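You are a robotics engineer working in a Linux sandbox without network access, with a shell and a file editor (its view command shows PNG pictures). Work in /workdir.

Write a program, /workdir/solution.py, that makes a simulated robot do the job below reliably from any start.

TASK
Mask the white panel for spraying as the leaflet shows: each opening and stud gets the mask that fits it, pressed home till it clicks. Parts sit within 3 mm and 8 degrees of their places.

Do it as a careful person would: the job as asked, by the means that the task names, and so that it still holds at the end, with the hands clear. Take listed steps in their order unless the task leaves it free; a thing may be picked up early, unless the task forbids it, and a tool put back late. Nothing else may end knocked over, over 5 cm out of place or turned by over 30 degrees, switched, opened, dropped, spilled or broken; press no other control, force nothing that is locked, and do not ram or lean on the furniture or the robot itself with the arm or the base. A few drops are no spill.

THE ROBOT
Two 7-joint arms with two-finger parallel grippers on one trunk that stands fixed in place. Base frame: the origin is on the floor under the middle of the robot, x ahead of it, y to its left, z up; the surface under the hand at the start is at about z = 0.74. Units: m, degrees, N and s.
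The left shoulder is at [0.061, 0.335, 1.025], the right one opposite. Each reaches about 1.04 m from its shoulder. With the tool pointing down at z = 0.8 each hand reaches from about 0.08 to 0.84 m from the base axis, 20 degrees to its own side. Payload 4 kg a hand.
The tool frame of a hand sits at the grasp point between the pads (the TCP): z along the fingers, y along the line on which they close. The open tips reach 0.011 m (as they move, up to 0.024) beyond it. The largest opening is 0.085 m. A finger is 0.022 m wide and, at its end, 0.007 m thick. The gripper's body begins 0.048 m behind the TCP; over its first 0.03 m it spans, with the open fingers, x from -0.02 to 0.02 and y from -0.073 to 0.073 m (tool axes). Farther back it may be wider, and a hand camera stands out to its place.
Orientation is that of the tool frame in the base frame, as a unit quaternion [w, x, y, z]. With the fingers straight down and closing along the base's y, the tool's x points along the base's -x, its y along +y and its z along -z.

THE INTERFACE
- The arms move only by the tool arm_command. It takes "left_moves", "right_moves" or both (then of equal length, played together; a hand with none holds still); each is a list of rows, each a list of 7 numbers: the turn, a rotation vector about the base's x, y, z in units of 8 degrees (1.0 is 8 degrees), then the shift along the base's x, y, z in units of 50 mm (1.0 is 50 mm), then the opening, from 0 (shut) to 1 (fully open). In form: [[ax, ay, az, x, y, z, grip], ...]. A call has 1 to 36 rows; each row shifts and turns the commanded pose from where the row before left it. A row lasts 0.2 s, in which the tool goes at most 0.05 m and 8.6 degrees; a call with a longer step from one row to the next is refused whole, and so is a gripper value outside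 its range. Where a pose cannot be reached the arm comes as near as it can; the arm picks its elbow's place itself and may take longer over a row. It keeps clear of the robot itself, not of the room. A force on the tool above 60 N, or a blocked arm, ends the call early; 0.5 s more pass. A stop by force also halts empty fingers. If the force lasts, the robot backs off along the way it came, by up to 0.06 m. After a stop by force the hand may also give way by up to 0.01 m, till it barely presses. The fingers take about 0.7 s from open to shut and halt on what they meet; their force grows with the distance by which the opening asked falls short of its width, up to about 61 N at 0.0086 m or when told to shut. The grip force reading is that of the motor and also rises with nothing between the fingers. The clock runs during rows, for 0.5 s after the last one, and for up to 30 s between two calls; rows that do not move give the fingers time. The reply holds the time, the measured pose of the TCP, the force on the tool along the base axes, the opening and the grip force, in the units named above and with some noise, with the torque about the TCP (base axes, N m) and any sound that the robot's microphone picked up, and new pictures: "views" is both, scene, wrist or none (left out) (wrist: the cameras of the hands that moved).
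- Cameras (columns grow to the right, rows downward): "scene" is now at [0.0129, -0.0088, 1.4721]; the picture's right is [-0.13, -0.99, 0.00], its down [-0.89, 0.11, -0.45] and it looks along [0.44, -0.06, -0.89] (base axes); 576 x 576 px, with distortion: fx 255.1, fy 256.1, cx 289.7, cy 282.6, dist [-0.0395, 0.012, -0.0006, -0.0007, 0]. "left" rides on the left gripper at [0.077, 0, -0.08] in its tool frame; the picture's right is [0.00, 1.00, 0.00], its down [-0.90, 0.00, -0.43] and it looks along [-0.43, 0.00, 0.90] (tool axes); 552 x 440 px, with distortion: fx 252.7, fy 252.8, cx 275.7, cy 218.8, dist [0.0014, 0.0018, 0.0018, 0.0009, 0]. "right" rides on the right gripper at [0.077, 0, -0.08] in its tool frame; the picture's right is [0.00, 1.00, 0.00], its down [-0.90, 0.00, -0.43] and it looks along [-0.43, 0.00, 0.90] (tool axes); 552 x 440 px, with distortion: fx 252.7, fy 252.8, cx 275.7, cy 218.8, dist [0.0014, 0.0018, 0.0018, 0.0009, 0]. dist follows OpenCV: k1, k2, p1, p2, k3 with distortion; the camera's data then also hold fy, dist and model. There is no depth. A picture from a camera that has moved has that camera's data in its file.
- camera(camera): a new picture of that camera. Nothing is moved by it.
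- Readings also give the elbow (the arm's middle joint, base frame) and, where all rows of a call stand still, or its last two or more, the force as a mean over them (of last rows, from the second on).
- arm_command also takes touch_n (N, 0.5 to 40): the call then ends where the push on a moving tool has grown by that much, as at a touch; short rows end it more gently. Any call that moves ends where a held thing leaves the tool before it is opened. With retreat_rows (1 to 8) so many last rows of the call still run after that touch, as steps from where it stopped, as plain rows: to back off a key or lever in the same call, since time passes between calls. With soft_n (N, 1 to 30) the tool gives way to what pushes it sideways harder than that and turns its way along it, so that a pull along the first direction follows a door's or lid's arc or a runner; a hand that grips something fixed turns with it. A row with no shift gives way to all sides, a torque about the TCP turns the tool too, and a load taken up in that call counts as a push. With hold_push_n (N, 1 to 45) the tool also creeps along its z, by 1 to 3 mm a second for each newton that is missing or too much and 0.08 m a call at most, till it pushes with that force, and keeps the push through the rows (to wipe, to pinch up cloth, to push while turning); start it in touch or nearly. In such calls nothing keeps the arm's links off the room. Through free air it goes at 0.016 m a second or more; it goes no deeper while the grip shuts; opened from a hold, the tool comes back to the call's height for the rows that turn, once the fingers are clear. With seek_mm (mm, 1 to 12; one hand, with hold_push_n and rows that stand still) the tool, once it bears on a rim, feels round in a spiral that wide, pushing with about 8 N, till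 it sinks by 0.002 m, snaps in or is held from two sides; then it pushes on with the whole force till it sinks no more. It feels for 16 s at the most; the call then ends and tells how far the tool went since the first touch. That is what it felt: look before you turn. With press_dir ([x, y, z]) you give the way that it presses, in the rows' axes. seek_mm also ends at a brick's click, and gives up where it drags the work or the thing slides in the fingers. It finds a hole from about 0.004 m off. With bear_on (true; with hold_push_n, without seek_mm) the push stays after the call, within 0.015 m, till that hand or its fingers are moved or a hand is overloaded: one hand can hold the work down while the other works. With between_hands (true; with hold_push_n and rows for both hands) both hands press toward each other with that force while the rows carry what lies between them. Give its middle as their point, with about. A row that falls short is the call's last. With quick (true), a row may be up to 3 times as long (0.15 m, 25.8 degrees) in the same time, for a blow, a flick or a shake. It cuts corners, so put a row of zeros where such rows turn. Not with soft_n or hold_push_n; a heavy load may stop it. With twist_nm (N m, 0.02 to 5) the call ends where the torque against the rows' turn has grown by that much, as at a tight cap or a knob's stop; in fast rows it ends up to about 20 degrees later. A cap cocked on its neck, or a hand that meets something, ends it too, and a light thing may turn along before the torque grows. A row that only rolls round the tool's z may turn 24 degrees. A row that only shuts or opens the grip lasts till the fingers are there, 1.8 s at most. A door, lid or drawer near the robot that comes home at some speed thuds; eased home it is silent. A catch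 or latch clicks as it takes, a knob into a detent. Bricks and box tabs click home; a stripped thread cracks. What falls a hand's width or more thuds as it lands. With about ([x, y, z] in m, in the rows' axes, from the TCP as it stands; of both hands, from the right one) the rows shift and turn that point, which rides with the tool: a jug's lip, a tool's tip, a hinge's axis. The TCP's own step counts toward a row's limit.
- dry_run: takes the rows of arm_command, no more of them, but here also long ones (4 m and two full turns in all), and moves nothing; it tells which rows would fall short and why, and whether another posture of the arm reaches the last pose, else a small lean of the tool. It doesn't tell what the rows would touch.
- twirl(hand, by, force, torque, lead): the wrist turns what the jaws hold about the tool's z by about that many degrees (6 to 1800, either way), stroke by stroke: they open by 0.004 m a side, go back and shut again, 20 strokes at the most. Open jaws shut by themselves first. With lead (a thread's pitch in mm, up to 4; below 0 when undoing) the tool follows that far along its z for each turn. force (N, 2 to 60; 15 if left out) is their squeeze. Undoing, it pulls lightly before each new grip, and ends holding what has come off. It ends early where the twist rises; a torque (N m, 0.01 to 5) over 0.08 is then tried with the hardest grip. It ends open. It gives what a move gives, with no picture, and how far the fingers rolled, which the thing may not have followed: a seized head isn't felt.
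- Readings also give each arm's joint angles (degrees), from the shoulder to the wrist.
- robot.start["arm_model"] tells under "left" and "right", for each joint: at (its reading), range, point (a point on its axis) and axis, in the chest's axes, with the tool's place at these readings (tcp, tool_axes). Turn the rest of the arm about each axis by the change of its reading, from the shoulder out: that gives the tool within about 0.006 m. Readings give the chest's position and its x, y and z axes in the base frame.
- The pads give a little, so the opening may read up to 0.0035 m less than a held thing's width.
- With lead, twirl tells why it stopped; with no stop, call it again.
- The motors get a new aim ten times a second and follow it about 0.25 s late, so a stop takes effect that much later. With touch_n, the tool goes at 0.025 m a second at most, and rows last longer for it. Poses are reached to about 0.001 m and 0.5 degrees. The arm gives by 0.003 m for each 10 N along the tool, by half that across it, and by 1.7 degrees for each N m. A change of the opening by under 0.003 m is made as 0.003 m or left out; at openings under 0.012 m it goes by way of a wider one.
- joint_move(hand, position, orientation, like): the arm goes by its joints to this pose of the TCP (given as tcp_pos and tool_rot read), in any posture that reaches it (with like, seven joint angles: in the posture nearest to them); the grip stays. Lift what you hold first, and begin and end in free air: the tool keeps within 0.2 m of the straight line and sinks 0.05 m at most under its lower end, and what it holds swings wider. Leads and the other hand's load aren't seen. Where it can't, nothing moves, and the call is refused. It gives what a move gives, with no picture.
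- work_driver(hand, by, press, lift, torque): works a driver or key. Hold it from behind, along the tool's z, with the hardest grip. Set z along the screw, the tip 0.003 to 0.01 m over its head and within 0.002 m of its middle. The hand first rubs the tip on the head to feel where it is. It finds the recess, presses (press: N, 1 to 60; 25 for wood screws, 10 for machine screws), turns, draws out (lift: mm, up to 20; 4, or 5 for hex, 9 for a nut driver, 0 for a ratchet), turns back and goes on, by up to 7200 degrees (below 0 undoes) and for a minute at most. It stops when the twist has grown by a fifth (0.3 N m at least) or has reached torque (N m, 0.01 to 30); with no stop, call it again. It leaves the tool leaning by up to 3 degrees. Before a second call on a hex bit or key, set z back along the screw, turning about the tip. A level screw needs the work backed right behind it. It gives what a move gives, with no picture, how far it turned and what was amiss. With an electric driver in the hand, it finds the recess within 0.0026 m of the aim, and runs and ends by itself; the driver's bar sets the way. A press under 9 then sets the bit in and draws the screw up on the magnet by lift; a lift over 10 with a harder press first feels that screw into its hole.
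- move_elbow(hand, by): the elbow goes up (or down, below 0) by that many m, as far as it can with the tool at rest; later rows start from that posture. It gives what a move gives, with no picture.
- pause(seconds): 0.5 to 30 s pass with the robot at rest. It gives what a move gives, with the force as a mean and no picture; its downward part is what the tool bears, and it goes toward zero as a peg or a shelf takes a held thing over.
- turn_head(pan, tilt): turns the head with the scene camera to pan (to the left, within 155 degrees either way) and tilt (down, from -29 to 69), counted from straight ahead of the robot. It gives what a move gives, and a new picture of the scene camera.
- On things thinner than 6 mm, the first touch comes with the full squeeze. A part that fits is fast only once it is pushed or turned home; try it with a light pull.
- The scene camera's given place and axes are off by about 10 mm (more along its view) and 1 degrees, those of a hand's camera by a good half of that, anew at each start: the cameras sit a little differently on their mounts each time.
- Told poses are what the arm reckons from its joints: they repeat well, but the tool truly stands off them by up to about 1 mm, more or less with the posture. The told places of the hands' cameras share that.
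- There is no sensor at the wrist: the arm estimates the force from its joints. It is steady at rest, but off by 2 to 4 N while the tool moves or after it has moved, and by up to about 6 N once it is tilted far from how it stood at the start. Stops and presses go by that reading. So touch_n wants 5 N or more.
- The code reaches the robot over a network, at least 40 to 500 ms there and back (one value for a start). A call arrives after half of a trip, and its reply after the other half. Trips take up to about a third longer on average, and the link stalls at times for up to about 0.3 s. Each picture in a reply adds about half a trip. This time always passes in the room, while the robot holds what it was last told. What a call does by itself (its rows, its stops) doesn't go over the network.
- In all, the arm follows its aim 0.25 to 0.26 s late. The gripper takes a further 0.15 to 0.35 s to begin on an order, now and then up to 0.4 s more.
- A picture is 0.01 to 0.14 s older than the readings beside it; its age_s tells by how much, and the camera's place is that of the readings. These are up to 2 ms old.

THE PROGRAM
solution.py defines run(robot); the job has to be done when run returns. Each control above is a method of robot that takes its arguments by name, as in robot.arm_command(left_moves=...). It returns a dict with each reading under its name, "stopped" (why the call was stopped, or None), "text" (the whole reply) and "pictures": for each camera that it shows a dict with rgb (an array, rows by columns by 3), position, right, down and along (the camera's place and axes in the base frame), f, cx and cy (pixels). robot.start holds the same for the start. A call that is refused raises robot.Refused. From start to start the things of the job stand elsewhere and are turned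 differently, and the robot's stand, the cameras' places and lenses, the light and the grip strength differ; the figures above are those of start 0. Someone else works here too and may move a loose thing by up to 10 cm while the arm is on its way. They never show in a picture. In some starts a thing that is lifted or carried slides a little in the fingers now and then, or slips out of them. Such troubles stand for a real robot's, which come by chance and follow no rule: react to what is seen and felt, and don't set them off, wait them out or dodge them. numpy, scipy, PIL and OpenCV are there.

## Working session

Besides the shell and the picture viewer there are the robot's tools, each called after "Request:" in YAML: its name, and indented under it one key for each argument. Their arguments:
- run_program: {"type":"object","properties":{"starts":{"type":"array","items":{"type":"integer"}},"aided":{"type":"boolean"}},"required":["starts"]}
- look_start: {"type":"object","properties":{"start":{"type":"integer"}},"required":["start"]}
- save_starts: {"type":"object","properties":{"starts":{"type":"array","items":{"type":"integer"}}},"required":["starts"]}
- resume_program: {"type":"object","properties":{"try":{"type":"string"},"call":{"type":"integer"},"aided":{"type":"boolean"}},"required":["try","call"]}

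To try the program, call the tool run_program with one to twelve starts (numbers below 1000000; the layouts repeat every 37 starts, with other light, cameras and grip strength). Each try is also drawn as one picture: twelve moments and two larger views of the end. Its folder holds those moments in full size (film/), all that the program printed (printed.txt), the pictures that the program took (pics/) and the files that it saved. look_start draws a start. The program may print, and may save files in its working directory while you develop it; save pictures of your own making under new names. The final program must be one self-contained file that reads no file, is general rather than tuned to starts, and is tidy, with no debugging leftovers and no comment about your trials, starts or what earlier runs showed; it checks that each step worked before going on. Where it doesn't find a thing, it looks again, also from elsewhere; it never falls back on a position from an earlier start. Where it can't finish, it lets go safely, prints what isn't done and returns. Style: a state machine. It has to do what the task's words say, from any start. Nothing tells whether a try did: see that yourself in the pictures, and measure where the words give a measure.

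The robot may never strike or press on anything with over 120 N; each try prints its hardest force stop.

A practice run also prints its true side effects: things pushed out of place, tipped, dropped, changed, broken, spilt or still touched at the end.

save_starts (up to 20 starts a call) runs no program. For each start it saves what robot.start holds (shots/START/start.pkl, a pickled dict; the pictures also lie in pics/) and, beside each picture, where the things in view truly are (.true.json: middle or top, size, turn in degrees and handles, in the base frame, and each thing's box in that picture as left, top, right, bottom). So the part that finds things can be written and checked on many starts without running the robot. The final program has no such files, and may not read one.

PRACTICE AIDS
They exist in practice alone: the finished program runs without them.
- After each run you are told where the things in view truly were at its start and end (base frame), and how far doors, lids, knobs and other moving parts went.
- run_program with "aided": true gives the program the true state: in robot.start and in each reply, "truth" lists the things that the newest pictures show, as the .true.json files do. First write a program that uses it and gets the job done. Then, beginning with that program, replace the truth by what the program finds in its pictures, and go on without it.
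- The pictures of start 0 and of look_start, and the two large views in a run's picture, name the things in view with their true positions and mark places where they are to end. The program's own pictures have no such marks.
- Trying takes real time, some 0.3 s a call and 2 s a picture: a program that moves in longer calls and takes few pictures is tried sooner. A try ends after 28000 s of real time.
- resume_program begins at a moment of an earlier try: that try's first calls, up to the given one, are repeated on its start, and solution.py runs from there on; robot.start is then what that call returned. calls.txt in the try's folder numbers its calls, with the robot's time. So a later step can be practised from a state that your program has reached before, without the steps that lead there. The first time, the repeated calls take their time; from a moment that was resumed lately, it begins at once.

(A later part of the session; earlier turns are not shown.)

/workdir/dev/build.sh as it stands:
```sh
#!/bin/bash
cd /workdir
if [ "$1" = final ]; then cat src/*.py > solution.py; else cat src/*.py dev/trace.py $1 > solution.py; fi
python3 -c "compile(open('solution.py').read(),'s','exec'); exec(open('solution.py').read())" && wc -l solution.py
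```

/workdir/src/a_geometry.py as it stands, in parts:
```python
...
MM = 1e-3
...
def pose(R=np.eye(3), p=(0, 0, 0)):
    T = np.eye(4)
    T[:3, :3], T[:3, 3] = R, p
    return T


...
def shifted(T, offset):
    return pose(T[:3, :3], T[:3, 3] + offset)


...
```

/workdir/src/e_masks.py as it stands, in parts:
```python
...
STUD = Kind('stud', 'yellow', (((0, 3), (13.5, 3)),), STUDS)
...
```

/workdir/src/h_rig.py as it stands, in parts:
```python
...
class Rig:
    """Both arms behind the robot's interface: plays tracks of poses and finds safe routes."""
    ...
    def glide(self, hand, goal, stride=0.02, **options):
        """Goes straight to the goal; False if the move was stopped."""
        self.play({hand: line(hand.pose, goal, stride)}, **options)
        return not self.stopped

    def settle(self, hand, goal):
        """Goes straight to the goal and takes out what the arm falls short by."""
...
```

```bash
cd /workdir; sed -n 72,135p runs/019_start7/printed.txt | cut -c1-220
```

```text
[201 421s] PICK blue [-160    0   11] tilt 100 left cost 1.3 lean 10 pitch 90 w 21 gap 4.0 
    reg 30 [-0.1 -0.1 -0.1  1.9 -0.7 -0.3]
    fit 0.93 d [ 0.2 -2.   0. ] 3.8deg terr [-1.3 -0.2  0.3] -1
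[209 438s] HAND_OVER left open 19.5 pitch 90
    fit 0.81 d [ 1.  -1.  -1.1] 1.3deg terr [ 0.5 -1.4 -0.9] 0
    fit 0.81 d [ 1.  -0.9 -1.1] 1.8deg terr [ 0.6 -1.2 -0.9] 1
[217 456s] SEAT right open 11.5 pitch 0
    reg 187 [ 0.2 -0.9  0.2 -2.6  0.7  1.3]
    reg 147 [-1.1 -0.2 -0.2 -1.1  0.4 -0.8]
    fit 0.94 d [-1.3  0.6 -1.3] 1.6deg terr [-0.6 -1.  -1.4] 2
    press 8:0.9[0.5,0.4] 9(-2,-2) o12.5 | 22:-0.2[0.1,-0.0] 25(-5,-3) o12.5* | 3:-0.2[0.2,-0.0] 5(-2,-1) o12.5*
    fit 0.93 d [ 0.4  0.2 -0.1] 0.7deg terr [-0.  -0.6 -1.9] 1
[234 494s] PICK yellow [ -15 -317    7] tilt 90 right cost 1.3 lean 0 pitch 90 w 13 gap 4.0 hollow 0.52
    reg 60 [ 2.5 -0.4 -1.1  3.1  1.7  1.8]
    fit 0.94 d [ 0.2 -0.1  0. ] 0.3deg terr [-0.1 -0.7  0.2] -0
    hollow 1.35
[241 512s] HAND_OVER right open 9.6 pitch 90
    fit 0.85 d [ 0.  -2.2 -0.5] 0.4deg terr [-0.3 -1.2 -0.1] -1
    fit 0.85 d [ 0.  -2.2 -0.8] 4.7deg terr [-0.3 -1.2 -0.4] -5
    hollow 0.00
[249 526s] SEAT left open 9.9 pitch 0
    reg 146 [-0.1 -0.3  0.1 -0.1  0.1 -0.8]
    reg 148 [ 1.1  1.  -1.3 -0.4  4.  -0.2]
    fit 0.92 d [ 0.4 -0.4 -0.5] 2.3deg terr [-0.2 -0.2 -1.8] 2
    stopped: stopped in row 9 (left hand): it sank and bears again, or is held from two sides; the commanded pose is now the measured one
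    press 8:13.3[1.1,-0.8] 8(-1,1) o9.9 | S8:1.2[-1.4,-10.5] 1(-0,2) o9.9 | 22:1.0[-1.6,-10.6] 24(-3,4) o9.3 | 34:0.9[-1.8,-10.6] 37(-5,5) o9.3 | 45:1.0[-2.2,-10.9] 48(-7,5) o9.3 | 3:1.2[-1.3,-10.9] 4(0,3) o9.3
[266 569s] PRESS 
    press 8:-5.0[0.1,0.9] 3(0,3) o0.0 | 22:-5.1[0.1,1.1] 23(-5,6) o0.0 | 34:-5.2[0.0,1.2] 35(-6,7) o0.0 | 45:-5.3[0.1,1.2] 48(-8,9) o0.0 | 3:-5.0[0.5,0.7] 3(-1,2) o0.0
press: the cap doesn't click home
[277 591s] RECOVER 
[279 594s] SURVEY 
    JOINT_MOVE left
    found y0.89 y0.91 y0.88 r0.86 r0.86 r0.87 r0.86 panel [624.5  -0.8]
[300 625s] PICK yellow [ -9 -50  54] tilt 0 right cost 0.4 lean 0 pitch 0 w 13 gap 4.0 hollow 3.24
    reg 128 [ 1.2 -2.6 -0.7 -1.9 -2.7 -2.3]
    fit 0.91 d [-0.3  0.1 -0. ] 0.0deg terr [-0.5 -0.6 -1.4] 0
    hollow 0.68
[308 650s] SEAT right open 10.2 pitch 0
    reg 167 [-0.3 -0.7 -0.2 -1.9  0.4  0.5]
    reg 194 [-1.2  0.4  0.  -0.3  2.5 -0.7]
    fit 0.91 d [-1.6  0.5 -0.2] 1.3deg terr [ 0.2 -1.1 -1.6] 1
    press 8:1.6[0.4,0.4] 5(2,0) o12.8 | 22:0.5[0.6,0.3] 24(-1,-1) o12.8* | 3:0.6[0.8,0.3] 3(1,1) o12.8*
    fit 0.86 d [ 0.3 -0.   0.1] 0.4deg terr [-0.3 -0.8 -1.3] 0
[323 679s] PICK yellow [-190 -235    7] tilt 90 right cost 1.3 lean 0 pitch 90 w 13 gap 4.0 hollow 0.80
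    reg 32 [ 1.5 -0.2 -0.7  2.7  4.   1.6]
    fit 0.94 d [-0.  0.  0.] 0.4deg terr [-0.8 -0.8  0.2] -0
    hollow 0.14
[332 702s] HAND_OVER right open 10.2 pitch 90
    fit 0.83 d [-0.2 -1.3 -0.5] 0.7deg terr [-0.5 -1.2 -0.2] -1
    fit 0.83 d [-0.2 -1.2 -0.8] 3.9deg terr [-0.5 -1.1 -0.4] -5
    hollow 0.78
[343 721s] SEAT left open 10.2 pitch 0
    reg 140 [ 0.1 -0.5 -0.  -0.8 -0.2 -0.5]
    reg 128 [ 0.9  1.  -1.2 -0.9  4.1 -0.6]
    fit 0.94 d [ 0.7 -0.  -0.7] 1.7deg terr [-0.3 -0.2 -2. ] 1
    press 8:2.8[0.4,0.6] -2(2,2) o12.5 | 22:1.1[0.4,0.5] 22(0,4) o12.5 | 34:-6.7[0.1,0.6] 31(-1,4) o12.5* | 3:-7.1[0.3,0.5] 1(6,-1) o12.5*
    fit 0.89 d [-0.   0.   0.2] 0.1deg terr [-0.5 -0.7 -1.2] 0
[360 752s] PICK yellow [90 41  7] tilt 90 left cost 9.1 lean 10 pitch 86 w 20 gap 2.5 MOVE hollow 0.22
    reg 100 [ 0.1 -0.8 -0.1 -3.1 -1.3  0.1]
    fit 0.93 d [ 0.3 -0.2  0. ] 1.7deg terr [-0.9 -1.2  0.2] -0
    hollow 0.33
[369 768s] SET_DOWN left open 9.6 pitch 86
[373 780s] PICK yellow [-160    0    7] tilt 90 left cost 1.3 lean 0 pitch 90 w 13 gap 4.0 hollow 0.55
    reg 67 [-1.4  0.2  0.1  1.5  2.   0.2]
```

```bash
cd /workdir; cat dev/resume.py; cat > /tmp/peck.py <<'EOF'

def press_down(self, hand, home, rim):
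    top = shifted(home, Z * (STUD.top + 2.5 * MM))
    for y in (0, 1, -1, 2, -2, 3):
        row = []
        for x in (-2, -1, 0, 1, 2):
            T = shifted(top, (x * MM, y * MM, 0))
            self.settle(hand, T); o0 = hand.opening
            d0 = (hand.pose - home)[:3, 3] / MM
            self.glide(hand, shifted(T, -8 * MM * Z), 2 * MM, touch_n=6)
            d = (hand.pose - home)[:3, 3] / MM
            print('   peck', x, y, d0, '->', d, 'open %.1f %.1f' % (o0 / MM, hand.opening / MM), hand.force, bool(self.stopped))
            self.glide(hand, shifted(hand.pose, Z * (top[2, 3] - hand.pose[2, 3])))
    raise KeyboardInterrupt
Rig.press_down = press_down
_run = run
def run(robot):
    try: _run(robot)
    except KeyboardInterrupt: pass
EOF
python3 dev/resume.py 019_start7 249 /tmp/peck.py
```

```text
"""usage: resume.py RUN CALL [extra.py]: builds a solution.py that goes on from the state that began at that call"""
import sys, pickle, base64, glob, subprocess
run, call = sys.argv[1], int(sys.argv[2])
d = glob.glob(f'/workdir/runs/{run}*')[0]
R = pickle.load(open(d + '/records.pkl', 'rb'))
rec = next(r for r in R if r['call'] == call)
hands = {}
for r in R:
    for v in r['views']:
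        if r['call'] <= call or v['hand'] not in hands: hands[v['hand']] = (v['mount'], v['white'])
blob = base64.b64encode(pickle.dumps(dict(state=rec['state'], bench=rec['bench'], load=rec['load'], hands=hands, call=call, move=rec.get('move', False)))).decode()
extra = open(sys.argv[3]).read() if len(sys.argv) > 3 else ''
open('/tmp/resume_extra.py', 'w').write('''
import base64
SNAP = pickle.loads(base64.b64decode(%r))
def locate(self):
    d, b = SNAP['bench'], self.bench; Dev.job = self; Dev.calls = SNAP['call']
    b.set_up(d['panel'], d['leaflet']); b.clutter = d['clutter']
    for k, T, flat in d['loose']: m = Mask(KINDS[k], T); m.flat = flat; m.hollow = 0.5; b.loose.append(m)
    for k, i, T in d['seated']: b.seated[KINDS[k], i] = Mask(KINDS[k], T)
    for h in self.rig.hands:
        h.mount_error, h.white = SNAP['hands'][h.name]
        if SNAP['load'] and SNAP['load'][0] == h.name:
            h.load = Mask(KINDS[SNAP['load'][1]], SNAP['load'][2]); h.load.hollow = 2; h.grip = carrying_grip(h.load.kind)
            self.planner = Planner(self.rig, h.load.kind); self.only_to_move = SNAP['move']
    self.calibrated = True
    return State.DISPATCH if SNAP['load'] else State.SURVEY if SNAP['state'] == 'survey' else State.CHOOSE
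Job.locate = locate
''' % blob + extra)
subprocess.run(['/workdir/dev/build.sh', '/tmp/resume_extra.py'])
calls = open(d + '/calls.txt').read().splitlines()
while 'camera' in next(l for l in calls if l.split()[0] == str(call)): call -= 1
print('resume', d.split('/')[-1], 'at call', call)
2248 solution.py
resume 019_start7 at call 249
```

Request:
resume_program:
  try: "019_start7"
  call: 249
  aided: true

```text
start 7: the program ran to its end; ended at 726 s after 136 calls; force stops 0; side effects: mk stud is still touched; picture: runs/020_start7/film.png
truly, at the start (base frame, m): window mask middle [0.722, 0.318, 0.755], turned 78.0 degrees; slot mask middle [0.659, 0.302, 0.748], turned 51.0 degrees; slot mask middle [0.707, 0.156, 0.748], turned 20.0 degrees; large masking plug middle [0.465, 0.018, 0.757], turned -179.0 degrees; medium masking plug middle [0.537, -0.032, 0.749], turned 115.0 degrees; medium masking plug middle [0.465, -0.144, 0.749], turned -106.0 degrees; masking cap middle [0.61, -0.317, 0.746], turned 106.0 degrees; masking cap middle [0.716, 0.041, 0.746], turned -65.0 degrees; masking cap middle [0.435, -0.235, 0.746], turned -167.0 degrees; small masking plug middle [0.525, 0.027, 0.747], turned -160.0 degrees; small masking plug middle [0.479, 0.243, 0.747], turned 17.0 degrees; small masking plug middle [0.593, 0.332, 0.747], turned 96.0 degrees; small masking plug middle [0.433, 0.242, 0.747], turned 124.0 degrees; retaining ring middle [0.54, -0.41, 0.748], turned 90.0 degrees; clogged nozzle middle [0.65, -0.437, 0.762], turned 90.0 degrees; sample cover middle [0.535, 0.46, 0.755], turned 0.0 degrees
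truly, at the end (base frame, m): window mask middle [0.661, 0.03, 0.79], turned 90.0 degrees; slot mask middle [0.625, -0.082, 0.79], turned -90.0 degrees; slot mask middle [0.625, 0.082, 0.79], turned 90.0 degrees; large masking plug middle [0.661, -0.044, 0.79], turned -134.0 degrees; medium masking plug middle [0.589, 0.052, 0.79], turned 138.0 degrees; medium masking plug middle [0.595, 0.012, 0.79], turned -135.0 degrees; masking cap middle [0.619, -0.036, 0.81], turned -39.0 degrees; masking cap middle [0.716, 0.041, 0.746], turned -65.0 degrees; masking cap middle [0.435, -0.235, 0.746], turned -167.0 degrees; small masking plug middle [0.525, 0.027, 0.747], turned -160.0 degrees; small masking plug middle [0.479, 0.243, 0.747], turned 17.0 degrees; small masking plug middle [0.593, 0.332, 0.747], turned 96.0 degrees; small masking plug middle [0.433, 0.242, 0.747], turned 124.0 degrees; leaflet middle [0.834, 0.0, 0.873], turned -90.0 degrees; retaining ring middle [0.54, -0.41, 0.748], turned 90.0 degrees; clogged nozzle middle [0.65, -0.437, 0.762], turned 90.0 degrees
truly, parts that move: brown mailer right inner wall turns from 90 (shut) to 0 (open) degrees: 0 at the start, 0 to 0 on the way, 0 at the end; brown mailer right wall top turns from 90 (shut) to 0 (open) degrees: 0 at the start, 0 to 0 on the way, 0 at the end
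the force on the tool changed by as much as was asked; the commanded pose now lies on the row's line, as far along as th
   peck -2 -2 [-1.2 -2.3 15.7] -> [-2.1 -2.2 12.9] open 12.5 12.5 [ 0.4 -1.2  1.1] True
    stopped: stopped in row 5 (left hand): the force on the tool changed by as much as was asked; the commanded pose now lies on the row's line, as far along as th
   peck -1 -2 [-1.7 -2.  16. ] -> [-1.3 -2.7 13. ] open 12.5 12.5 [-0.2  0.6  0.6] True
    stopped: stopped in row 6 (left hand): the force on the tool changed by as much as was asked; the commanded pose now lies on the row's line, as far along as th
   peck 0 -2 [-0.4 -2.1 16.5] -> [ 0.8 -1.4 13.1] open 12.5 12.5 [ 0.1 -1.4  2.5] True
    stopped: stopped in row 5 (left hand): the force on the tool changed by as much as was asked; the commanded pose now lies on the row's line, as far along as th
   peck 1 -2 [ 0.7 -2.4 16. ] -> [ 0.7 -1.8 12.9] open 12.5 12.5 [0.9 0.4 0.3] True
    stopped: stopped in row 5 (left hand): the force on the tool changed by as much as was asked; the commanded pose now lies on the row's line, as far along as th
   peck 2 -2 [ 2.  -2.2 15.9] -> [ 2.2 -1.8 12.9] open 12.5 12.5 [ 0.2  0.2 -1. ] True
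    stopped: stopped in row 6 (left hand): the force on the tool changed by as much as was asked; the commanded pose now lies on the row's line, as far along as th
   peck -2 3 [-2.2  3.  16.2] -> [-2.3  2.3 12.9] open 12.5 12.5 [ 2.4 -1.5  0.3] True
    stopped: stopped in row 5 (left hand): the force on the tool changed by as much as was asked; the commanded pose now lies on the row's line, as far along as th
   peck -1 3 [-1.1  2.8 16.9] -> [-0.8  2.9 12.8] open 12.5 12.5 [ 0.1 -0.3  1.5] True
    stopped: stopped in row 5 (left hand): the force on the tool changed by as much as was asked; the commanded pose now lies on the row's line, as far along as th
   peck 0 3 [ 0.4  2.6 16.8] -> [-0.1  2.4 12.9] open 12.5 12.5 [1.6 0.  1.2] True
    stopped: stopped in row 6 (left hand): the force on the tool changed by as much as was asked; the commanded pose now lies on the row's line, as far along as th
   peck 1 3 [ 0.8  3.3 16.1] -> [ 1.2  3.6 12.7] open 12.5 12.5 [ 0.3 -0.3  0.6] True
    stopped: stopped in row 6 (left hand): the force on the tool changed by as much as was asked; the commanded pose now lies on the row's line, as far along as th
   peck 2 3 [ 2.3  3.3 16.3] -> [ 1.8  2.5 12.8] open 12.5 12.5 [ 0.7 -0.9 -0.1] True
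END calls 385 sim 726 real 195 seated 6
```

```bash
cd /workdir; grep -v stopped runs/020_start7/printed.txt | cut -c1-150
```

```text
[249 0s] SEAT left open 9.9 pitch 0
    reg 149 [-0.1  0.1 -0.  -0.5 -0.1 -0.6]
    reg 149 [ 0.9  1.1 -1.4 -0.5  3.8  0.5]
    fit 0.90 d [ 0.6 -0.4 -0.9] 2.2deg terr [-0.1 -0.9 -1.7] 1
   peck -2 0 [-2.1 -0.1 16.2] -> [-1.7 -0.4 13.3] open 9.9 9.9 [ 0.3 -1.5  1.3] True
   peck -1 0 [-0.9 -0.1 15.9] -> [-0.8 -0.1 13.3] open 9.9 9.9 [ 0.6 -0.7  0.1] True
   peck 0 0 [ 0.1 -0.3 16.1] -> [ 0.5  0.1 12.1] open 9.9 9.9 [ 0.8 -2.6  1.2] True
   peck 1 0 [ 0.3  0.2 15.3] -> [ 0.5  0.1 12.1] open 9.9 9.9 [ 0.7 -0.8  2. ] True
   peck 2 0 [ 1.8  0.  16.1] -> [ 1.9 -0.1 12.7] open 9.9 9.9 [-1.5 -1.1  1.8] True
   peck -2 1 [-1.3  1.3 16.6] -> [-2.4  0.7 13. ] open 9.9 9.9 [ 1.3 -0.6  1.1] True
   peck -1 1 [-1.9  1.2 16.8] -> [-0.8  1.3 13.1] open 9.9 9.9 [0.9 0.5 1.6] True
   peck 0 1 [-1.   1.3 16.1] -> [0.5 0.9 7.5] open 9.9 12.5 [ 0.5 -2.3  0.7] False
   peck 1 1 [ 1.3  1.  16. ] -> [0.4 1.1 7.6] open 12.5 12.5 [ 0.1 -1.3  0.3] False
   peck 2 1 [ 2.1  0.8 15.9] -> [ 2.5  0.6 12.7] open 12.5 12.5 [-0.2  0.5  5. ] False
   peck -2 -1 [-1.7 -0.7 15.8] -> [-2.7 -1.6 12.9] open 12.5 12.5 [ 0.3 -0.5  0.9] True
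   peck -1 -1 [-0.9 -1.2 15.9] -> [-0.5 -1.2 13.1] open 12.5 12.5 [-0.1 -1.3  0.8] True
   peck 0 -1 [-0.4 -0.4 15.5] -> [ 0.  -0.7 12.5] open 12.5 12.5 [ 1.  -1.7  0.2] True
   peck 1 -1 [ 0.9 -0.8 16. ] -> [ 1.  -0.9 12.4] open 12.5 12.5 [ 0.4 -0.6  0.6] True
   peck 2 -1 [ 1.9 -0.8 16. ] -> [ 2.1 -1.3 12.8] open 12.5 12.5 [1.1 0.7 1.4] True
   peck -2 2 [-2.   1.7 16.2] -> [-2.1  2.2 12.9] open 12.5 12.5 [ 1.  -0.8  1.6] True
   peck -1 2 [-0.8  2.2 16.9] -> [-1.   2.6 13. ] open 12.5 12.5 [1.6 0.3 2. ] True
   peck 0 2 [-0.2  2.  16.5] -> [0.1 1.2 7.3] open 12.5 12.5 [ 2.4 -0.7  0.7] False
   peck 1 2 [ 0.7  2.  15.9] -> [ 1.   1.3 11.6] open 12.5 12.5 [-0.1 -0.7 -0.1] True
   peck 2 2 [ 1.7  3.  15.9] -> [ 2.1  2.5 12.8] open 12.5 12.5 [ 0.1 -0.1  1.2] True
   peck -2 -2 [-1.2 -2.3 15.7] -> [-2.1 -2.2 12.9] open 12.5 12.5 [ 0.4 -1.2  1.1] True
   peck -1 -2 [-1.7 -2.  16. ] -> [-1.3 -2.7 13. ] open 12.5 12.5 [-0.2  0.6  0.6] True
   peck 0 -2 [-0.4 -2.1 16.5] -> [ 0.8 -1.4 13.1] open 12.5 12.5 [ 0.1 -1.4  2.5] True
   peck 1 -2 [ 0.7 -2.4 16. ] -> [ 0.7 -1.8 12.9] open 12.5 12.5 [0.9 0.4 0.3] True
   peck 2 -2 [ 2.  -2.2 15.9] -> [ 2.2 -1.8 12.9] open 12.5 12.5 [ 0.2  0.2 -1. ] True
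   peck -2 3 [-2.2  3.  16.2] -> [-2.3  2.3 12.9] open 12.5 12.5 [ 2.4 -1.5  0.3] True
   peck -1 3 [-1.1  2.8 16.9] -> [-0.8  2.9 12.8] open 12.5 12.5 [ 0.1 -0.3  1.5] True
   peck 0 3 [ 0.4  2.6 16.8] -> [-0.1  2.4 12.9] open 12.5 12.5 [1.6 0.  1.2] True
   peck 1 3 [ 0.8  3.3 16.1] -> [ 1.2  3.6 12.7] open 12.5 12.5 [ 0.3 -0.3  0.6] True
   peck 2 3 [ 2.3  3.3 16.3] -> [ 1.8  2.5 12.8] open 12.5 12.5 [ 0.7 -0.9 -0.1] True
END calls 385 sim 726 real 195 seated 6
```

```bash
cd /workdir; grep -h "press " runs/*/printed.txt | grep -v "^press" | wc -l; grep "S8" runs/*/printed.txt | cut -c1-230; echo; for f in runs/0{1[3-9]}*/printed.txt; do awk '/PICK/{k=$4} /    press/{ if (k=="yellow") print FILENAME, $0}' $f; done | cut -c6-200
```

```text
69
runs/019_start14/printed.txt:    press 8:4.8[1.1,-0.1] 8(-1,0) o32.0 | S8:-1.5[2.9,0.8] 8(-2,1) o32.0 | 22:-1.8[2.7,0.8] 24(-5,2) o32.0 | 34:-3.0[2.7,0.6] 37(-7,4) o32.5* | 3:-3.0[3.0,0.5] 3(-2,1) o32.5*
runs/019_start7/printed.txt:    press 8:13.3[1.1,-0.8] 8(-1,1) o9.9 | S8:1.2[-1.4,-10.5] 1(-0,2) o9.9 | 22:1.0[-1.6,-10.6] 24(-3,4) o9.3 | 34:0.9[-1.8,-10.6] 37(-5,5) o9.3 | 45:1.0[-2.2,-10.9] 48(-7,5) o9.3 | 3:1.2[-1.3,-10.9] 4(0
awk: fatal: cannot open file `runs/0{1[3-9]}*/printed.txt' for reading: No such file or directory
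```

```bash
cd /workdir; for f in runs/01[3-9]*/printed.txt; do awk '/PICK/{k=$4} /    press/{ if (k=="yellow") print FILENAME, $0}' $f; done | cut -c6-220; echo; for f in runs/019*/printed.txt; do awk '/PICK/{k=$4} /    press/{ if (k!="yellow") print k, $0}' $f; done | cut -c1-200
```

```text
014_start13/printed.txt     press 8:1.0[0.4,-0.2] 6(-2,2) o12.8 | 22:0.8[0.4,-0.3] 21(-5,7) o12.8 | 34:-4.4[0.3,0.2] 30(-8,10) o12.8* | 3:-4.7[0.4,0.5] 2(2,1) o12.8
014_start13/printed.txt     press 8:1.2[0.4,-0.1] 6(-2,1) o12.4 | 22:1.0[0.7,-0.4] 21(-5,4) o12.4 | 34:-1.3[0.5,-0.1] 33(-10,9) o12.4* | 3:-1.5[0.6,0.1] 3(2,0) o12.4
014_start13/printed.txt     press 8:1.3[0.7,-0.3] 3(-1,2) o12.4 | 22:-0.1[0.3,-0.0] 22(-6,-4) o12.4* | 3:-0.1[0.3,-0.1] 2(-0,0) o12.4
014_start2/printed.txt     press 8:1.4[0.7,-0.4] 9(-0,3) o12.4 | 22:1.1[0.9,-0.4] 22(-4,7) o12.4 | 34:-0.2[0.2,0.1] 34(-10,11) o12.4* | 3:-0.2[0.2,0.1] 4(-0,1) o12.4
014_start2/printed.txt     press 8:1.4[0.6,-0.8] 10(1,1) o12.4 | 22:-1.2[0.3,-0.5] 24(-6,7) o12.4* | 3:-1.2[0.4,-0.4] 5(1,0) o12.4
014_start2/printed.txt     press 8:0.7[1.0,-0.6] 9(0,1) o12.4 | 22:-0.7[0.8,0.3] 23(-3,8) o12.4* | 3:-0.8[0.8,0.3] 4(2,2) o12.4
016_start2/printed.txt     press 8:1.9[0.6,0.1] 9(-0,-1) o0.0 | 22:0.8[1.0,0.3] 24(-5,-5) o0.0* | 3:0.7[-0.1,-0.1] 3(1,-1) o0.0
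016_start2/printed.txt     press 8:1.9[-0.2,-0.9] 10(-0,1) o0.0 | 22:0.7[0.3,-0.9] 24(-4,6) o0.0* | 3:0.8[-0.1,-0.6] 5(0,1) o0.0
016_start7/printed.txt     press 8:2.3[0.8,-0.5] 8(-1,2) o0.0 | 22:1.7[1.8,-0.7] 21(-2,4) o0.0 | 34:1.5[2.1,-0.8] 34(-7,7) o0.0 | 45:1.4[2.0,-0.7] 45(-11,10) o0.0 | 3:2.3[0.2,-0.2] 3(0,1) o0.0
016_start7/printed.txt     press 8:1.0[0.4,-0.2] 8(-2,0) o12.5 | 22:-0.1[0.2,-0.2] 21(-4,-2) o12.5* | 3:-0.1[0.4,-0.3] 2(1,1) o12.5
019_start14/printed.txt     press 8:1.4[0.8,-0.2] 9(-2,-0) o12.4 | 22:0.2[-0.3,-0.3] 24(-5,1) o12.4* | 3:0.1[-0.2,-0.2] 3(-1,1) o12.4*
019_start14/printed.txt     press 8:0.7[0.6,0.2] 7(0,-0) o12.4 | 22:-0.6[0.9,0.9] 23(-2,2) o12.4* | 3:-0.6[1.2,0.7] 3(0,1) o12.4*
019_start14/printed.txt     press 8:1.7[0.8,0.0] 9(-2,-0) o12.4 | 22:0.4[0.2,0.4] 25(-5,3) o12.4* | 3:0.3[0.4,0.2] 4(-0,1) o12.4*
019_start7/printed.txt     press 8:13.3[1.1,-0.8] 8(-1,1) o9.9 | S8:1.2[-1.4,-10.5] 1(-0,2) o9.9 | 22:1.0[-1.6,-10.6] 24(-3,4) o9.3 | 34:0.9[-1.8,-10.6] 37(-5,5) o9.3 | 45:1.0[-2.2,-10.9] 48(-7,5) o9.3 | 3:1.2[-1.3,
019_start7/printed.txt     press 8:-5.0[0.1,0.9] 3(0,3) o0.0 | 22:-5.1[0.1,1.1] 23(-5,6) o0.0 | 34:-5.2[0.0,1.2] 35(-6,7) o0.0 | 45:-5.3[0.1,1.2] 48(-8,9) o0.0 | 3:-5.0[0.5,0.7] 3(-1,2) o0.0
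019_start7/printed.txt     press 8:1.6[0.4,0.4] 5(2,0) o12.8 | 22:0.5[0.6,0.3] 24(-1,-1) o12.8* | 3:0.6[0.8,0.3] 3(1,1) o12.8*
019_start7/printed.txt     press 8:2.8[0.4,0.6] -2(2,2) o12.5 | 22:1.1[0.4,0.5] 22(0,4) o12.5 | 34:-6.7[0.1,0.6] 31(-1,4) o12.5* | 3:-7.1[0.3,0.5] 1(6,-1) o12.5*
019_start7/printed.txt     press 8:1.1[0.8,0.1] 8(-1,-1) o12.8 | 22:1.0[0.9,-0.0] 23(-3,-2) o12.8 | 34:-0.5[0.7,-0.6] 36(-7,-5) o12.8* | 3:-0.5[1.0,-0.5] 3(-2,-2) o12.8*

black     press 8:4.8[1.1,-0.1] 8(-1,0) o32.0 | S8:-1.5[2.9,0.8] 8(-2,1) o32.0 | 22:-1.8[2.7,0.8] 24(-5,2) o32.0 | 34:-3.0[2.7,0.6] 37(-7,4) o32.5* | 3:-3.0[3.0,0.5] 3(-2,1) o32.5*
purple     press 8:1.3[1.1,0.1] 9(-1,1) o12.1 | 22:0.7[0.6,0.2] 25(-4,3) o12.1 | 34:-0.0[1.0,-0.0] 36(-5,3) o12.1* | 3:-0.0[1.2,-0.0] 4(-2,0) o12.1*
purple     press 8:0.9[0.8,0.1] 8(-0,-2) o12.1 | 22:-0.4[0.7,-0.2] 23(-2,-3) o12.1* | 3:-0.4[0.8,-0.2] 2(1,-2) o12.1*
green     press 8:0.6[1.2,-0.3] 6(1,0) o15.6 | 22:-0.8[0.9,-0.1] 21(1,-1) o15.6* | 3:-0.8[1.1,-0.1] 1(4,-0) o15.6*
blue     press 8:0.5[0.5,-0.1] 8(-1,2) o12.4 | 22:0.2[0.6,0.0] 23(-3,4) o12.4 | 34:-3.1[0.1,0.3] 35(-5,6) o12.4* | 3:-3.2[0.5,0.2] 3(-1,3) o12.4*
blue     press 8:0.8[1.0,0.2] 9(-0,1) o12.4 | 22:-0.4[0.2,-0.1] 23(-3,3) o12.4* | 3:-0.4[0.4,-0.2] 4(-1,0) o12.4*
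red     press 8:1.1[0.1,-0.0] 10(-5,-1) o12.4 | 22:-0.1[-0.7,-0.3] 24(-6,-2) o12.4* | 3:-0.1[-0.5,-0.4] 5(-2,-2) o12.4*
red     press 8:1.1[0.1,-0.6] 8(-3,-4) o12.4 | 22:0.1[-0.4,-0.9] 25(-6,-7) o12.4* | 3:0.1[-0.3,-0.9] 4(-3,-4) o12.4*
red     press 8:0.2[0.6,0.3] 9(0,2) o12.4 | 22:-0.9[0.6,0.6] 24(-1,3) o12.4* | 3:-0.9[0.8,0.6] 4(3,2) o12.4*
red     press 8:0.8[0.0,-0.3] 8(-0,-4) o12.4 | 22:-0.0[-0.6,-0.7] 23(-5,-4) o12.4* | 3:-0.0[-0.4,-0.8] 3(-2,-3) o12.4*
black     press 8:1.4[0.9,0.3] 9(-1,2) o12.2 | 22:1.2[0.7,0.3] 23(-1,2) o12.2 | 34:0.3[0.2,0.6] 36(-4,4) o12.2* | 3:0.2[0.4,0.5] 4(-1,2) o12.2*
purple     press 8:1.9[0.6,-0.5] 8(-1,-1) o12.2 | 22:1.4[0.3,-0.4] 24(-4,1) o12.2 | 34:0.5[0.2,-0.3] 37(-7,2) o12.2* | 3:0.5[0.4,-0.4] 3(-1,-1) o12.2*
purple     press 8:2.3[0.4,0.1] 8(-1,0) o12.2 | 22:1.0[0.1,0.1] 23(-3,-1) o12.2* | 3:1.0[0.3,0.3] 4(-3,0) o12.2*
green     press 8:0.8[0.6,0.6] 8(-1,1) o15.7 | 22:-0.4[0.3,0.1] 23(-3,-1) o15.7* | 3:-0.4[0.5,0.2] 4(-2,0) o15.7*
blue     press 8:0.9[0.3,-0.2] 8(-1,1) o12.2 | 22:-0.2[0.2,-0.3] 22(-3,3) o12.2* | 3:-0.2[0.4,-0.3] 2(1,-0) o12.2*
blue     press 8:0.9[0.5,0.4] 9(-2,-2) o12.5 | 22:-0.2[0.1,-0.0] 25(-5,-3) o12.5* | 3:-0.2[0.2,-0.0] 5(-2,-1) o12.5*
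red     press 8:1.6[0.2,0.1] 9(-3,-1) o12.5 | 22:0.6[-0.5,0.3] 24(-7,-2) o12.5* | 3:0.6[-0.3,0.3] 4(-3,-0) o12.5*
red     press 8:1.7[-0.3,0.2] 9(-3,-1) o12.5 | 22:0.6[-0.5,-0.0] 24(-5,-2) o12.5* | 3:0.5[-0.3,0.1] 4(-4,0) o12.5*
red     press 8:1.6[0.4,0.0] 9(-3,-1) o12.5 | 22:0.5[-0.3,0.3] 25(-5,-1) o12.5* | 3:0.4[-0.1,0.3] 4(-3,-1) o12.5*
red     press 8:1.1[0.6,-0.3] 8(-2,2) o12.5 | 22:-0.2[0.1,-0.0] 23(-5,3) o12.5* | 3:-0.1[0.3,-0.0] 4(0,1) o12.5*
```

```bash
cd /workdir; sed -n 1,40p runs/019_start14/printed.txt | cut -c1-220; cat src/f_fit.py
```

```text
[0 0s] LOCATE 
    found b0.97 p0.88 p0.91 g0.93 b0.86 b0.88 y0.84 y0.87 y0.74 r0.86 r0.86 r0.84 r0.88 panel [ 624.5 -100. ]
[20 32s] PICK black [ 45 225  22] tilt 0 left cost 1.1 lean 10 pitch 10 w 31 gap 4.0 
    reg 92 [-0.7 -0.5 -0.5 -1.   4.5  2.7]
    fit 0.97 d [ 0.2 -0.  -0. ] 0.0deg terr [ 0.2 -0.2 -0.9] 0
[28 57s] SEAT left open 30.4 pitch 10
    reg 264 [-0.1 -1.3 -0.3 -3.4  0.9  0.2]
    reg 300 [ 0.9 -0.3 -1.2 -3.3 -0.5  1.3]
    fit 0.94 d [ 1.5  0.4 -1.9] 1.0deg terr [ 1.8  0.2 -3.5] 1
    text: the left tool went since the first touch: [0.0009, 0.0003, -0.0008]
    press 8:4.8[1.1,-0.1] 8(-1,0) o32.0 | S8:-1.5[2.9,0.8] 8(-2,1) o32.0 | 22:-1.8[2.7,0.8] 24(-5,2) o32.0 | 34:-3.0[2.7,0.6] 37(-7,4) o32.5* | 3:-3.0[3.0,0.5] 3(-2,1) o32.5*
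    fit 0.94 d [ 0.2  0.4 -1.2] 1.0deg terr [-0.2  0.3 -2.1] 1
[45 112s] PICK purple [-182   93    8] tilt 96 right cost 1.7 lean 4 pitch 100 w 31 gap 4.0 
    reg 41 [-0.6 -0.  -0.8 -2.8  1.5 -1.7]
    fit 0.92 d [0.9 0.1 0. ] 0.8deg terr [ 0.5  0.1 -0.7] 0
[52 138s] HAND_OVER right open 29.6 pitch 100
    fit 0.90 d [-1.1  0.3 -2.3] 0.8deg terr [-1.2  0.7 -2.9] -1
    stopped: stopped in row 7 (left hand): the force on the tool changed by as much as was asked; the commanded pose now lies on the row's line, as far along as th
hand over: the fingers met something on their way in
[59 153s] RECOVER right open 29.6 pitch 99
[62 158s] HAND_OVER right open 29.6 pitch 99
    fit 0.91 d [-0.1 -0.2  0.3] 0.7deg terr [-1.7  0.2 -3.3] -1
[72 175s] SEAT left open 11.6 pitch 0
    reg 169 [-0.4  0.3 -0.  -0.3 -0.2 -1.3]
    reg 287 [ 1.6 -2.2 -0.7 -6.3 -1.7  0.1]
    fit 0.91 d [-2.  -1.3  1.2] 1.1deg terr [ 1.3  0.2 -0.5] -0
    press 8:1.3[1.1,0.1] 9(-1,1) o12.1 | 22:0.7[0.6,0.2] 25(-4,3) o12.1 | 34:-0.0[1.0,-0.0] 36(-5,3) o12.1* | 3:-0.0[1.2,-0.0] 4(-2,0) o12.1*
    fit 0.91 d [ 0.2 -0.2  0.5] 0.5deg terr [-0.2 -0.3 -0.4] 0
[86 203s] PICK purple [-130   98    8] tilt 96 left cost 1.7 lean 4 pitch 100 w 31 gap 4.0 
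    JOINT_MOVE right
    reg 104 [ 0.6 -0.6 -0.1 -1.6  0.5 -0.4]
    fit 0.93 d [-0.3 -0.3 -0. ] 0.3deg terr [-0.5 -0.3 -0.8] 0
[96 232s] HAND_OVER left open 29.6 pitch 100
    fit 0.81 d [ 0.9 -2.3  0.3] 0.1deg terr [ 1.4 -2.9  0.7] 1
    fit 0.81 d [ 0.9 -2.3  0.3] 0.1deg terr [ 1.4 -2.9  0.7] 1
[107 258s] SEAT right open 11.2 pitch 0
    reg 146 [ 1.4 -1.2 -0.8 -4.  -2.  -0.6]
    reg 305 [-1.4 -0.6 -1.   2.6  3.1  0.1]
    fit 0.92 d [ 0.6  1.2 -4.3] 0.2deg terr [-0.5  0.6 -1.5] -0
[111 276s] SEAT right open 11.2 pitch 0


# ---------------------------------------------------------------- fitting a mask to its silhouettes

def matte(rgb, mask, coloured):
    """The share of each pixel that a mask covers, by unmixing the colours on both sides of its border."""
    def nearby(region):
        weight = region.astype(np.float32)
        total = cv2.GaussianBlur(weight, (0, 0), 1.2)[..., None]
        return cv2.GaussianBlur(rgb * weight[..., None], (0, 0), 1.2) / (total + 1e-9), total[..., 0] > 0.01

    core, halo = grown(mask, -1), grown(mask, 2)
    (fore, has_fore), (back, has_back) = nearby(core), nearby(~halo)
    contrast = fore - back
    probe = contrast - 0.7 * coloured * contrast.mean(2, keepdims=True)
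    share = ((rgb - back) * probe).sum(2) / ((contrast * probe).sum(2) + 1e-6)
    return np.where(halo & ~core & has_fore & has_back, np.clip(share, 0, 1), mask).astype(np.float32)


def crossings(share, known):
    """Where the share passes one half between known pixels, with the directions in which it falls."""
    fall = -np.stack(np.gradient(cv2.GaussianBlur(share, (0, 0), 1))[::-1], -1)
    points, normals = [np.zeros((0, 2))], [np.zeros((0, 2))]
    for dx, dy in ((1, 0), (0, 1)):
        here, there = np.s_[:share.shape[0] - dy, :share.shape[1] - dx], np.s_[dy:, dx:]
        a, b = share[here], share[there]
        rows, cols = np.nonzero(((a > 0.5) != (b > 0.5)) & known[here] & known[there])
        u = (0.5 - a[rows, cols]) / (b[rows, cols] - a[rows, cols])
        points.append(np.column_stack([cols + u * dx, rows + u * dy]))
        normals.append(fall[rows, cols] + fall[rows + dy, cols + dx])
    normals = np.vstack(normals)
    return np.vstack(points), normals / (np.linalg.norm(normals, axis=1, keepdims=True) + 1e-9)


class Sighting:
    """What one view shows of a kind's colour around a place: its region, its contour, and what is hidden."""

    def __init__(self, view, kind, place, radius, bench, others=()):
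        self.view, self.kind, self.ground = view, kind, bench.ground
        ball = view.project(place + radius * np.vstack([view.camera[:3, :2].T, -view.camera[:3, :2].T]))
        self.corner = np.clip(ball.min(0) - 3, 0, view.size).astype(int)
        x1, y1 = np.clip(ball.max(0) + 4, 0, view.size).astype(int)
        window = np.s_[self.corner[1]:y1, self.corner[0]:x1]
        colour = view.shows(kind.colour)[window]
        self.distance = norm(place - view.eye)
        self.scale = view.focal[0] / max((place - view.eye) @ view.camera[:3, 2], 0.02)
        self.usable = min(colour.shape) > 8 and angle(place - view.eye, view.camera[:3, 2]) < 60
        if not self.usable:
            return
        pixels = np.indices(colour.shape)[::-1].reshape(2, -1).T + self.corner
        rays = view.rays(pixels)
        fixed = view.to_solids(rays, bench.fixtures, place, radius)
        ground = min(self.ground.at(place), place[2])
        hidden = (fixed < self.distance + 3 * MM) & (view.eye[2] + fixed * rays[:, 2] > ground + 3 * MM)
        hidden |= view.to_solids(rays, view.grippers, place, radius) < self.distance + (1 if kind is WINDOW else 0.012)
        if kind is WINDOW:
            hidden |= np.isfinite(view.to_solids(rays, bench.dark_holes(), place, radius))
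        hidden = (hidden | ~view.inside(pixels, 1)).reshape(colour.shape)
        for other in KINDS[1:]:
            if other.colour != kind.colour:
                hidden |= grown(grown(view.shows(other.colour)[window], -1), 1)
        for mask in others:
            hidden |= self.render(mask.pose, mask.kind, colour.shape) > 0.5
        self.known = ~grown(hidden, 1)
        colour = binary_fill_holes(grown(grown(colour, -1), 2) & colour)
        self.share = matte((view.rgb[window] / view.hand.white).astype(np.float32), colour, kind is not WINDOW)
        points, self.normals = crossings(self.share, grown(self.known, -1))
        self.contour = view.flatten(points + self.corner) if len(points) else points

    def in_sight(self, points):
        pixels = self.view.project(points) - self.corner
        return map_coordinates(self.known, [pixels[..., 1], pixels[..., 0]], order=0)

    def above_ground(self, T, piece):
        """A piece's corners, with those that are sunk in a hole brought up to its rim."""
        points = carry(T, piece)
        points[:, 2] = np.maximum(points[:, 2], self.ground.at(points, -3))
        return points

    def render(self, T, kind, shape, slip=0):
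        image = np.zeros(np.multiply(shape, 3), np.uint8)
        for piece in kind.pieces:
            uv = (self.view.project(self.above_ground(T, piece)) + slip - self.corner) * 3 + 1
            cv2.fillConvexPoly(image, cv2.convexHull(np.round(uv * 4).astype(np.int32)), 255, shift=2)
        return cv2.resize(image, shape[::-1], interpolation=cv2.INTER_AREA) / 255

    def compare(self, T, slip):
        """Areas (m²) of the silhouette at T: in sight, lacking the colour, and with the colour just outside it."""
        model = self.render(T, self.kind, self.share.shape, slip)
        band = grown(model > 0.5, max(2, int(round(3 * MM * self.scale)))) & self.known
        miss = (model - self.share)[band]
        return np.array([model[band].sum(), miss[miss > 0].sum(), -miss[miss < 0].sum()]) / self.scale ** 2

    def equations(self, T, slip):
        """The contour's distances (pixels) from the silhouette, and their slopes by shift, turn and slip."""
        camera, q = self.view.camera, self.contour - slip / self.view.focal
        best, i = np.full(len(q), np.inf), np.arange(len(q))
        normals, touch = np.zeros((len(q), 2)), np.zeros((len(q), 3))
        for piece in self.kind.pieces:
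            points = carry(inverse(camera), self.above_ground(T, piece))
            flat = points[:, :2] / points[:, 2:]
            a = cv2.convexHull(flat.astype(np.float32), returnPoints=False)[:, 0]
            b = np.roll(a, -1)
            edge = flat[b] - flat[a]
            length = np.hypot(*edge.T) + 1e-12
            n = edge[:, ::-1] * (1, -1) / length[:, None]
            outside = q @ n.T - (flat[a] * n).sum(1)
            k = outside.argmax(1)
            nearer = outside[i, k] < best
            u = np.clip(((q - flat[a[k]]) * edge[k]).sum(1) / length[k] ** 2, 0, 1)[:, None]
            best[nearer], normals[nearer] = outside[i, k][nearer], n[k][nearer]
            touch[nearer] = ((1 - u) * points[a[k]] + u * points[b[k]])[nearer]
        focal = self.view.focal[0]
        pull = np.column_stack([normals, -(normals * q).sum(1)]) * focal / touch[:, 2:] @ camera[:3, :3].T
        lever = carry(camera, touch) - carry(T, self.kind.middle)
        agree = (normals * self.normals).sum(1) > 0.2
        return best[agree] * focal, np.hstack([pull, np.cross(lever, pull), normals])[agree]


def spread(frame, shifts, degrees):
    """The weights of a guess that is good to so many m along, and degrees about, the axes of a frame."""
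    weights = np.zeros((6, 6))
    weights[:3, :3] = frame @ np.diag(np.broadcast_to(shifts, 3) ** -2.0) @ frame.T
    weights[3:, 3:] = frame @ np.diag(np.radians(np.broadcast_to(degrees, 3)) ** -2.0) @ frame.T
    return weights


LOOSE = spread(np.eye(3), 15 * MM, 40)
LYING_FLAT = spread(np.eye(3), 15 * MM, (0.1, 0.1, 40))


def resting(kind, T, floor):
    """How far the mask floats over the floor, and how that changes by shift and turn."""
    points = carry(T, kind.outline)
    gaps = points[:, 2] - floor(points)
    share = np.exp((gaps.min() - gaps) / (0.4 * MM))
    lever = share @ points / share.sum() - carry(T, kind.middle)
    return gaps.min(), np.concatenate([Z, np.cross(lever, Z)])


def align(kind, T, sightings, floor=None, weights=LOOSE, reaches=(4, 4, 3, 2, 1.5, 1, 0.7, 0.5, 0.5)):
    """Moves a guessed pose until the silhouettes lie on the contours; points beyond reach (mm) count little.

    Each picture may slip as far as its camera's place is in doubt. The score is 1 for an exact match.
    """
    guess, slips = Mask(kind, T), np.zeros((len(sightings), 2))
    for reach in reaches:
        middle = carry(T, kind.middle)
        H, g = np.zeros((6 + slips.size,) * 2), np.zeros(6 + slips.size)
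        H[:6, :6] = weights
        g[:6] = -weights @ np.concatenate([middle - guess.middle, rotvec(T[:3, :3] @ guess.pose[:3, :3].T)])
        if floor:
            height, slope = resting(kind, T, floor)
            w = 1 / ((0.2 * MM) ** 2 + (0.1 * height) ** 2)
            H[:6, :6] += w * np.outer(slope, slope)
            g[:6] -= w * height * slope
        for i, sighting in enumerate(sightings):
            r, J = sighting.equations(T, slips[i])
            w = 0.3 / (1 + (r / max(0.7, reach * MM * sighting.scale)) ** 2) ** 2
            own, firmness = [6 + 2 * i, 7 + 2 * i], (sighting.view.doubt * sighting.scale) ** -2
            unknowns = list(range(6)) + own
            H[np.ix_(unknowns, unknowns)] += J.T @ (J * w[:, None])
            g[unknowns] += J.T @ (w * r)
            H[own, own] += firmness
            g[own] -= firmness * slips[i]
        step = np.linalg.solve(H, g)
        R = spin(step[3:6]) @ T[:3, :3]
        T, slips = pose(R, middle + step[:3] - R @ kind.middle), slips + step[6:].reshape(-1, 2)
    seen, lacking, beside = sum((s.compare(T, slip) for s, slip in zip(sightings, slips)), np.zeros(3))
    strain = sum((norm(slip) / s.scale / (s.view.doubt + MM)) ** 2 for s, slip in zip(sightings, slips))
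    if seen < 40 * MM ** 2:
        return Mask(kind, T, 0)
    afloat = min(0.1, abs(resting(kind, T, floor)[0]) / 0.05) if floor else 0
    return Mask(kind, T, 1 - (lacking + beside) / seen - 0.02 * strain / len(sightings) - afloat)


def attitudes(kind):
    """Orientations from which any of the mask's can be reached by aligning, each with a bonus if it is a usual one."""
    rolls, yaws = ((0,), (0,)) if kind.round else ((90, 0), range(0, 180, 20))
    upright = [(0.1 * (tilt == 0), turn(Z, yaw) @ turn(Y, tilt)) for tilt in (0, 180) for yaw in yaws]
    return upright + [(0.1 * (tilt == 95 and roll == rolls[0]), turn(Z, yaw) @ turn(Y, tilt) @ turn(Z, roll))
                      for tilt in (45, 95, 135) for roll in rolls for yaw in range(0, 360, 20)]


def search(kind, place, floor, sightings):
    """The best fitting mask near a place, in whatever attitude."""
    cell, half, ground = 2 * MM, 2 * kind.radius, place[2] - 7 * MM
    ticks, corner = np.arange(0, 2 * half, cell), np.array([place[0] - half, place[1] - half, ground - half / 2])
    voxels = corner + np.stack(np.meshgrid(ticks, ticks, ticks, indexing='ij'), -1)
    votes = np.zeros(voxels.shape[:3] + (2,))
    for sighting in sightings:
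        uv = (sighting.view.project(voxels) - sighting.corner).astype(np.float32).reshape(len(ticks), -1, 2)
        layers = np.dstack([sighting.share * sighting.known, sighting.known]).astype(np.float32)
        votes += cv2.remap(layers, uv, None, cv2.INTER_LINEAR).reshape(votes.shape)
    height = voxels[..., 2] - ground
    hull = ((votes[..., 0] + 0.25) / (votes[..., 1] + 0.5)) ** 2 * (height > -11 * MM)
    near = np.linalg.norm(voxels[..., :2] - place[:2], axis=-1) < 0.8 * kind.radius
    near &= (np.indices(hull.shape).sum(0) % 2 == 0) & (height > 3 * MM) & (height < 25 * MM)
    middles = voxels[near][np.argsort(-hull[near])[:300]]
    body = 0.9 * (kind.outline[::(len(kind.outline) // 50) | 1] - kind.middle)
    seeds = []
    for bonus, R in attitudes(kind):
        index = np.round((middles[:, None] + body @ R.T - corner) / cell).astype(int).clip(0, len(ticks) - 1)
        filled = hull[index[..., 0], index[..., 1], index[..., 2]].mean(1)
        seeds.append((filled.max() + bonus, R, middles[filled.argmax()]))
    seeds.sort(key=lambda seed: -seed[0])

    def tried(R, middle, flat, **options):
        R = kind.laid_flat(R) if flat else R
        T = pose(R, middle - R @ kind.middle)
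        T = shifted(T, -Z * np.clip(resting(kind, T, floor)[0], -8 * MM, 8 * MM))
        mask = align(kind, T, sightings, floor, LYING_FLAT if flat else LOOSE, **options)
        mask.flat = flat
        return mask

    def best_of(masks):
        return max(masks, key=lambda mask: mask.score + 0.02 * mask.flat)

    fits = []
    for _, R, middle in seeds[:30]:
        fits.append(tried(R, middle, False, reaches=(4, 4, 3, 2, 1.5)))
        if len(fits) >= 6 and not 0.55 < best_of(fits).score < 0.86:
            break
    best = best_of(fits)
    twists = [np.eye(3), turn(X, 180)] + ([] if kind.round else [turn(X, 90), turn(Y, 90), turn(X, -90), turn(Y, -90), turn(Z, 90)])
    return best_of([tried(best.pose[:3, :3] @ twist, best.middle, flat) for twist in twists for flat in (False, True)])


def roughness(view, cap):
    """How much the shade of a cap's top face departs from an even slope; a bore there makes it high."""
    spots = level_grid(np.arange(-1, 1.01, 0.125), np.arange(-1, 1.01, 0.125), 1).reshape(-1, 3)
    spots = spots[np.hypot(spots[:, 0], spots[:, 1]) <= 1]
    facing = CAP.squared(cap.pose, np.cross(cap.axis, view.eye - cap.middle))
    image = cv2.GaussianBlur(view.rgb[..., :2].mean(2).astype(np.float32), (0, 0), 0.5)
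    shade = np.log(view.sample(image, carry(facing, spots * (3.5 * MM, 4.2 * MM, CAP.top))[None])[0] + 8)
    return float((shade - spots @ np.linalg.lstsq(spots, shade, rcond=None)[0]).std())


def hollowness(cap, sightings):
    """Above 0 if the views show a cap's bore at its foot and its taper at its top, below 0 for the reverse."""
    turned = Mask(CAP, cap.pose)
    turned.turn_over()
    evidence = 0
    for sighting in sightings:
        weight, facing = min(1, sighting.scale * MM / 1.4) ** 4, cap.axis @ unit(sighting.view.eye - cap.middle)
        ways = [align(CAP, way.pose, [sighting], None, spread(np.eye(3), 3 * MM, (0.1, 0.1, 3)), (2, 1, 0.5, 0.5))
                for way in (cap, turned)]
        if sighting.in_sight(carry(cap.pose, CAP.outline)).mean() > 0.9:
            evidence += weight * np.clip((ways[0].score - ways[1].score) / 0.01, -1, 1)
        near = ways[int(facing < 0)]
        if abs(facing) > 0.35 and sighting.in_sight(carry(near.pose, CAP.outline[-12:])).mean() > 0.7:
            evidence -= weight * np.sign(facing) * np.clip((roughness(sighting.view, near) - 0.052) / 0.02, -1, 1.5)
    return evidence
```

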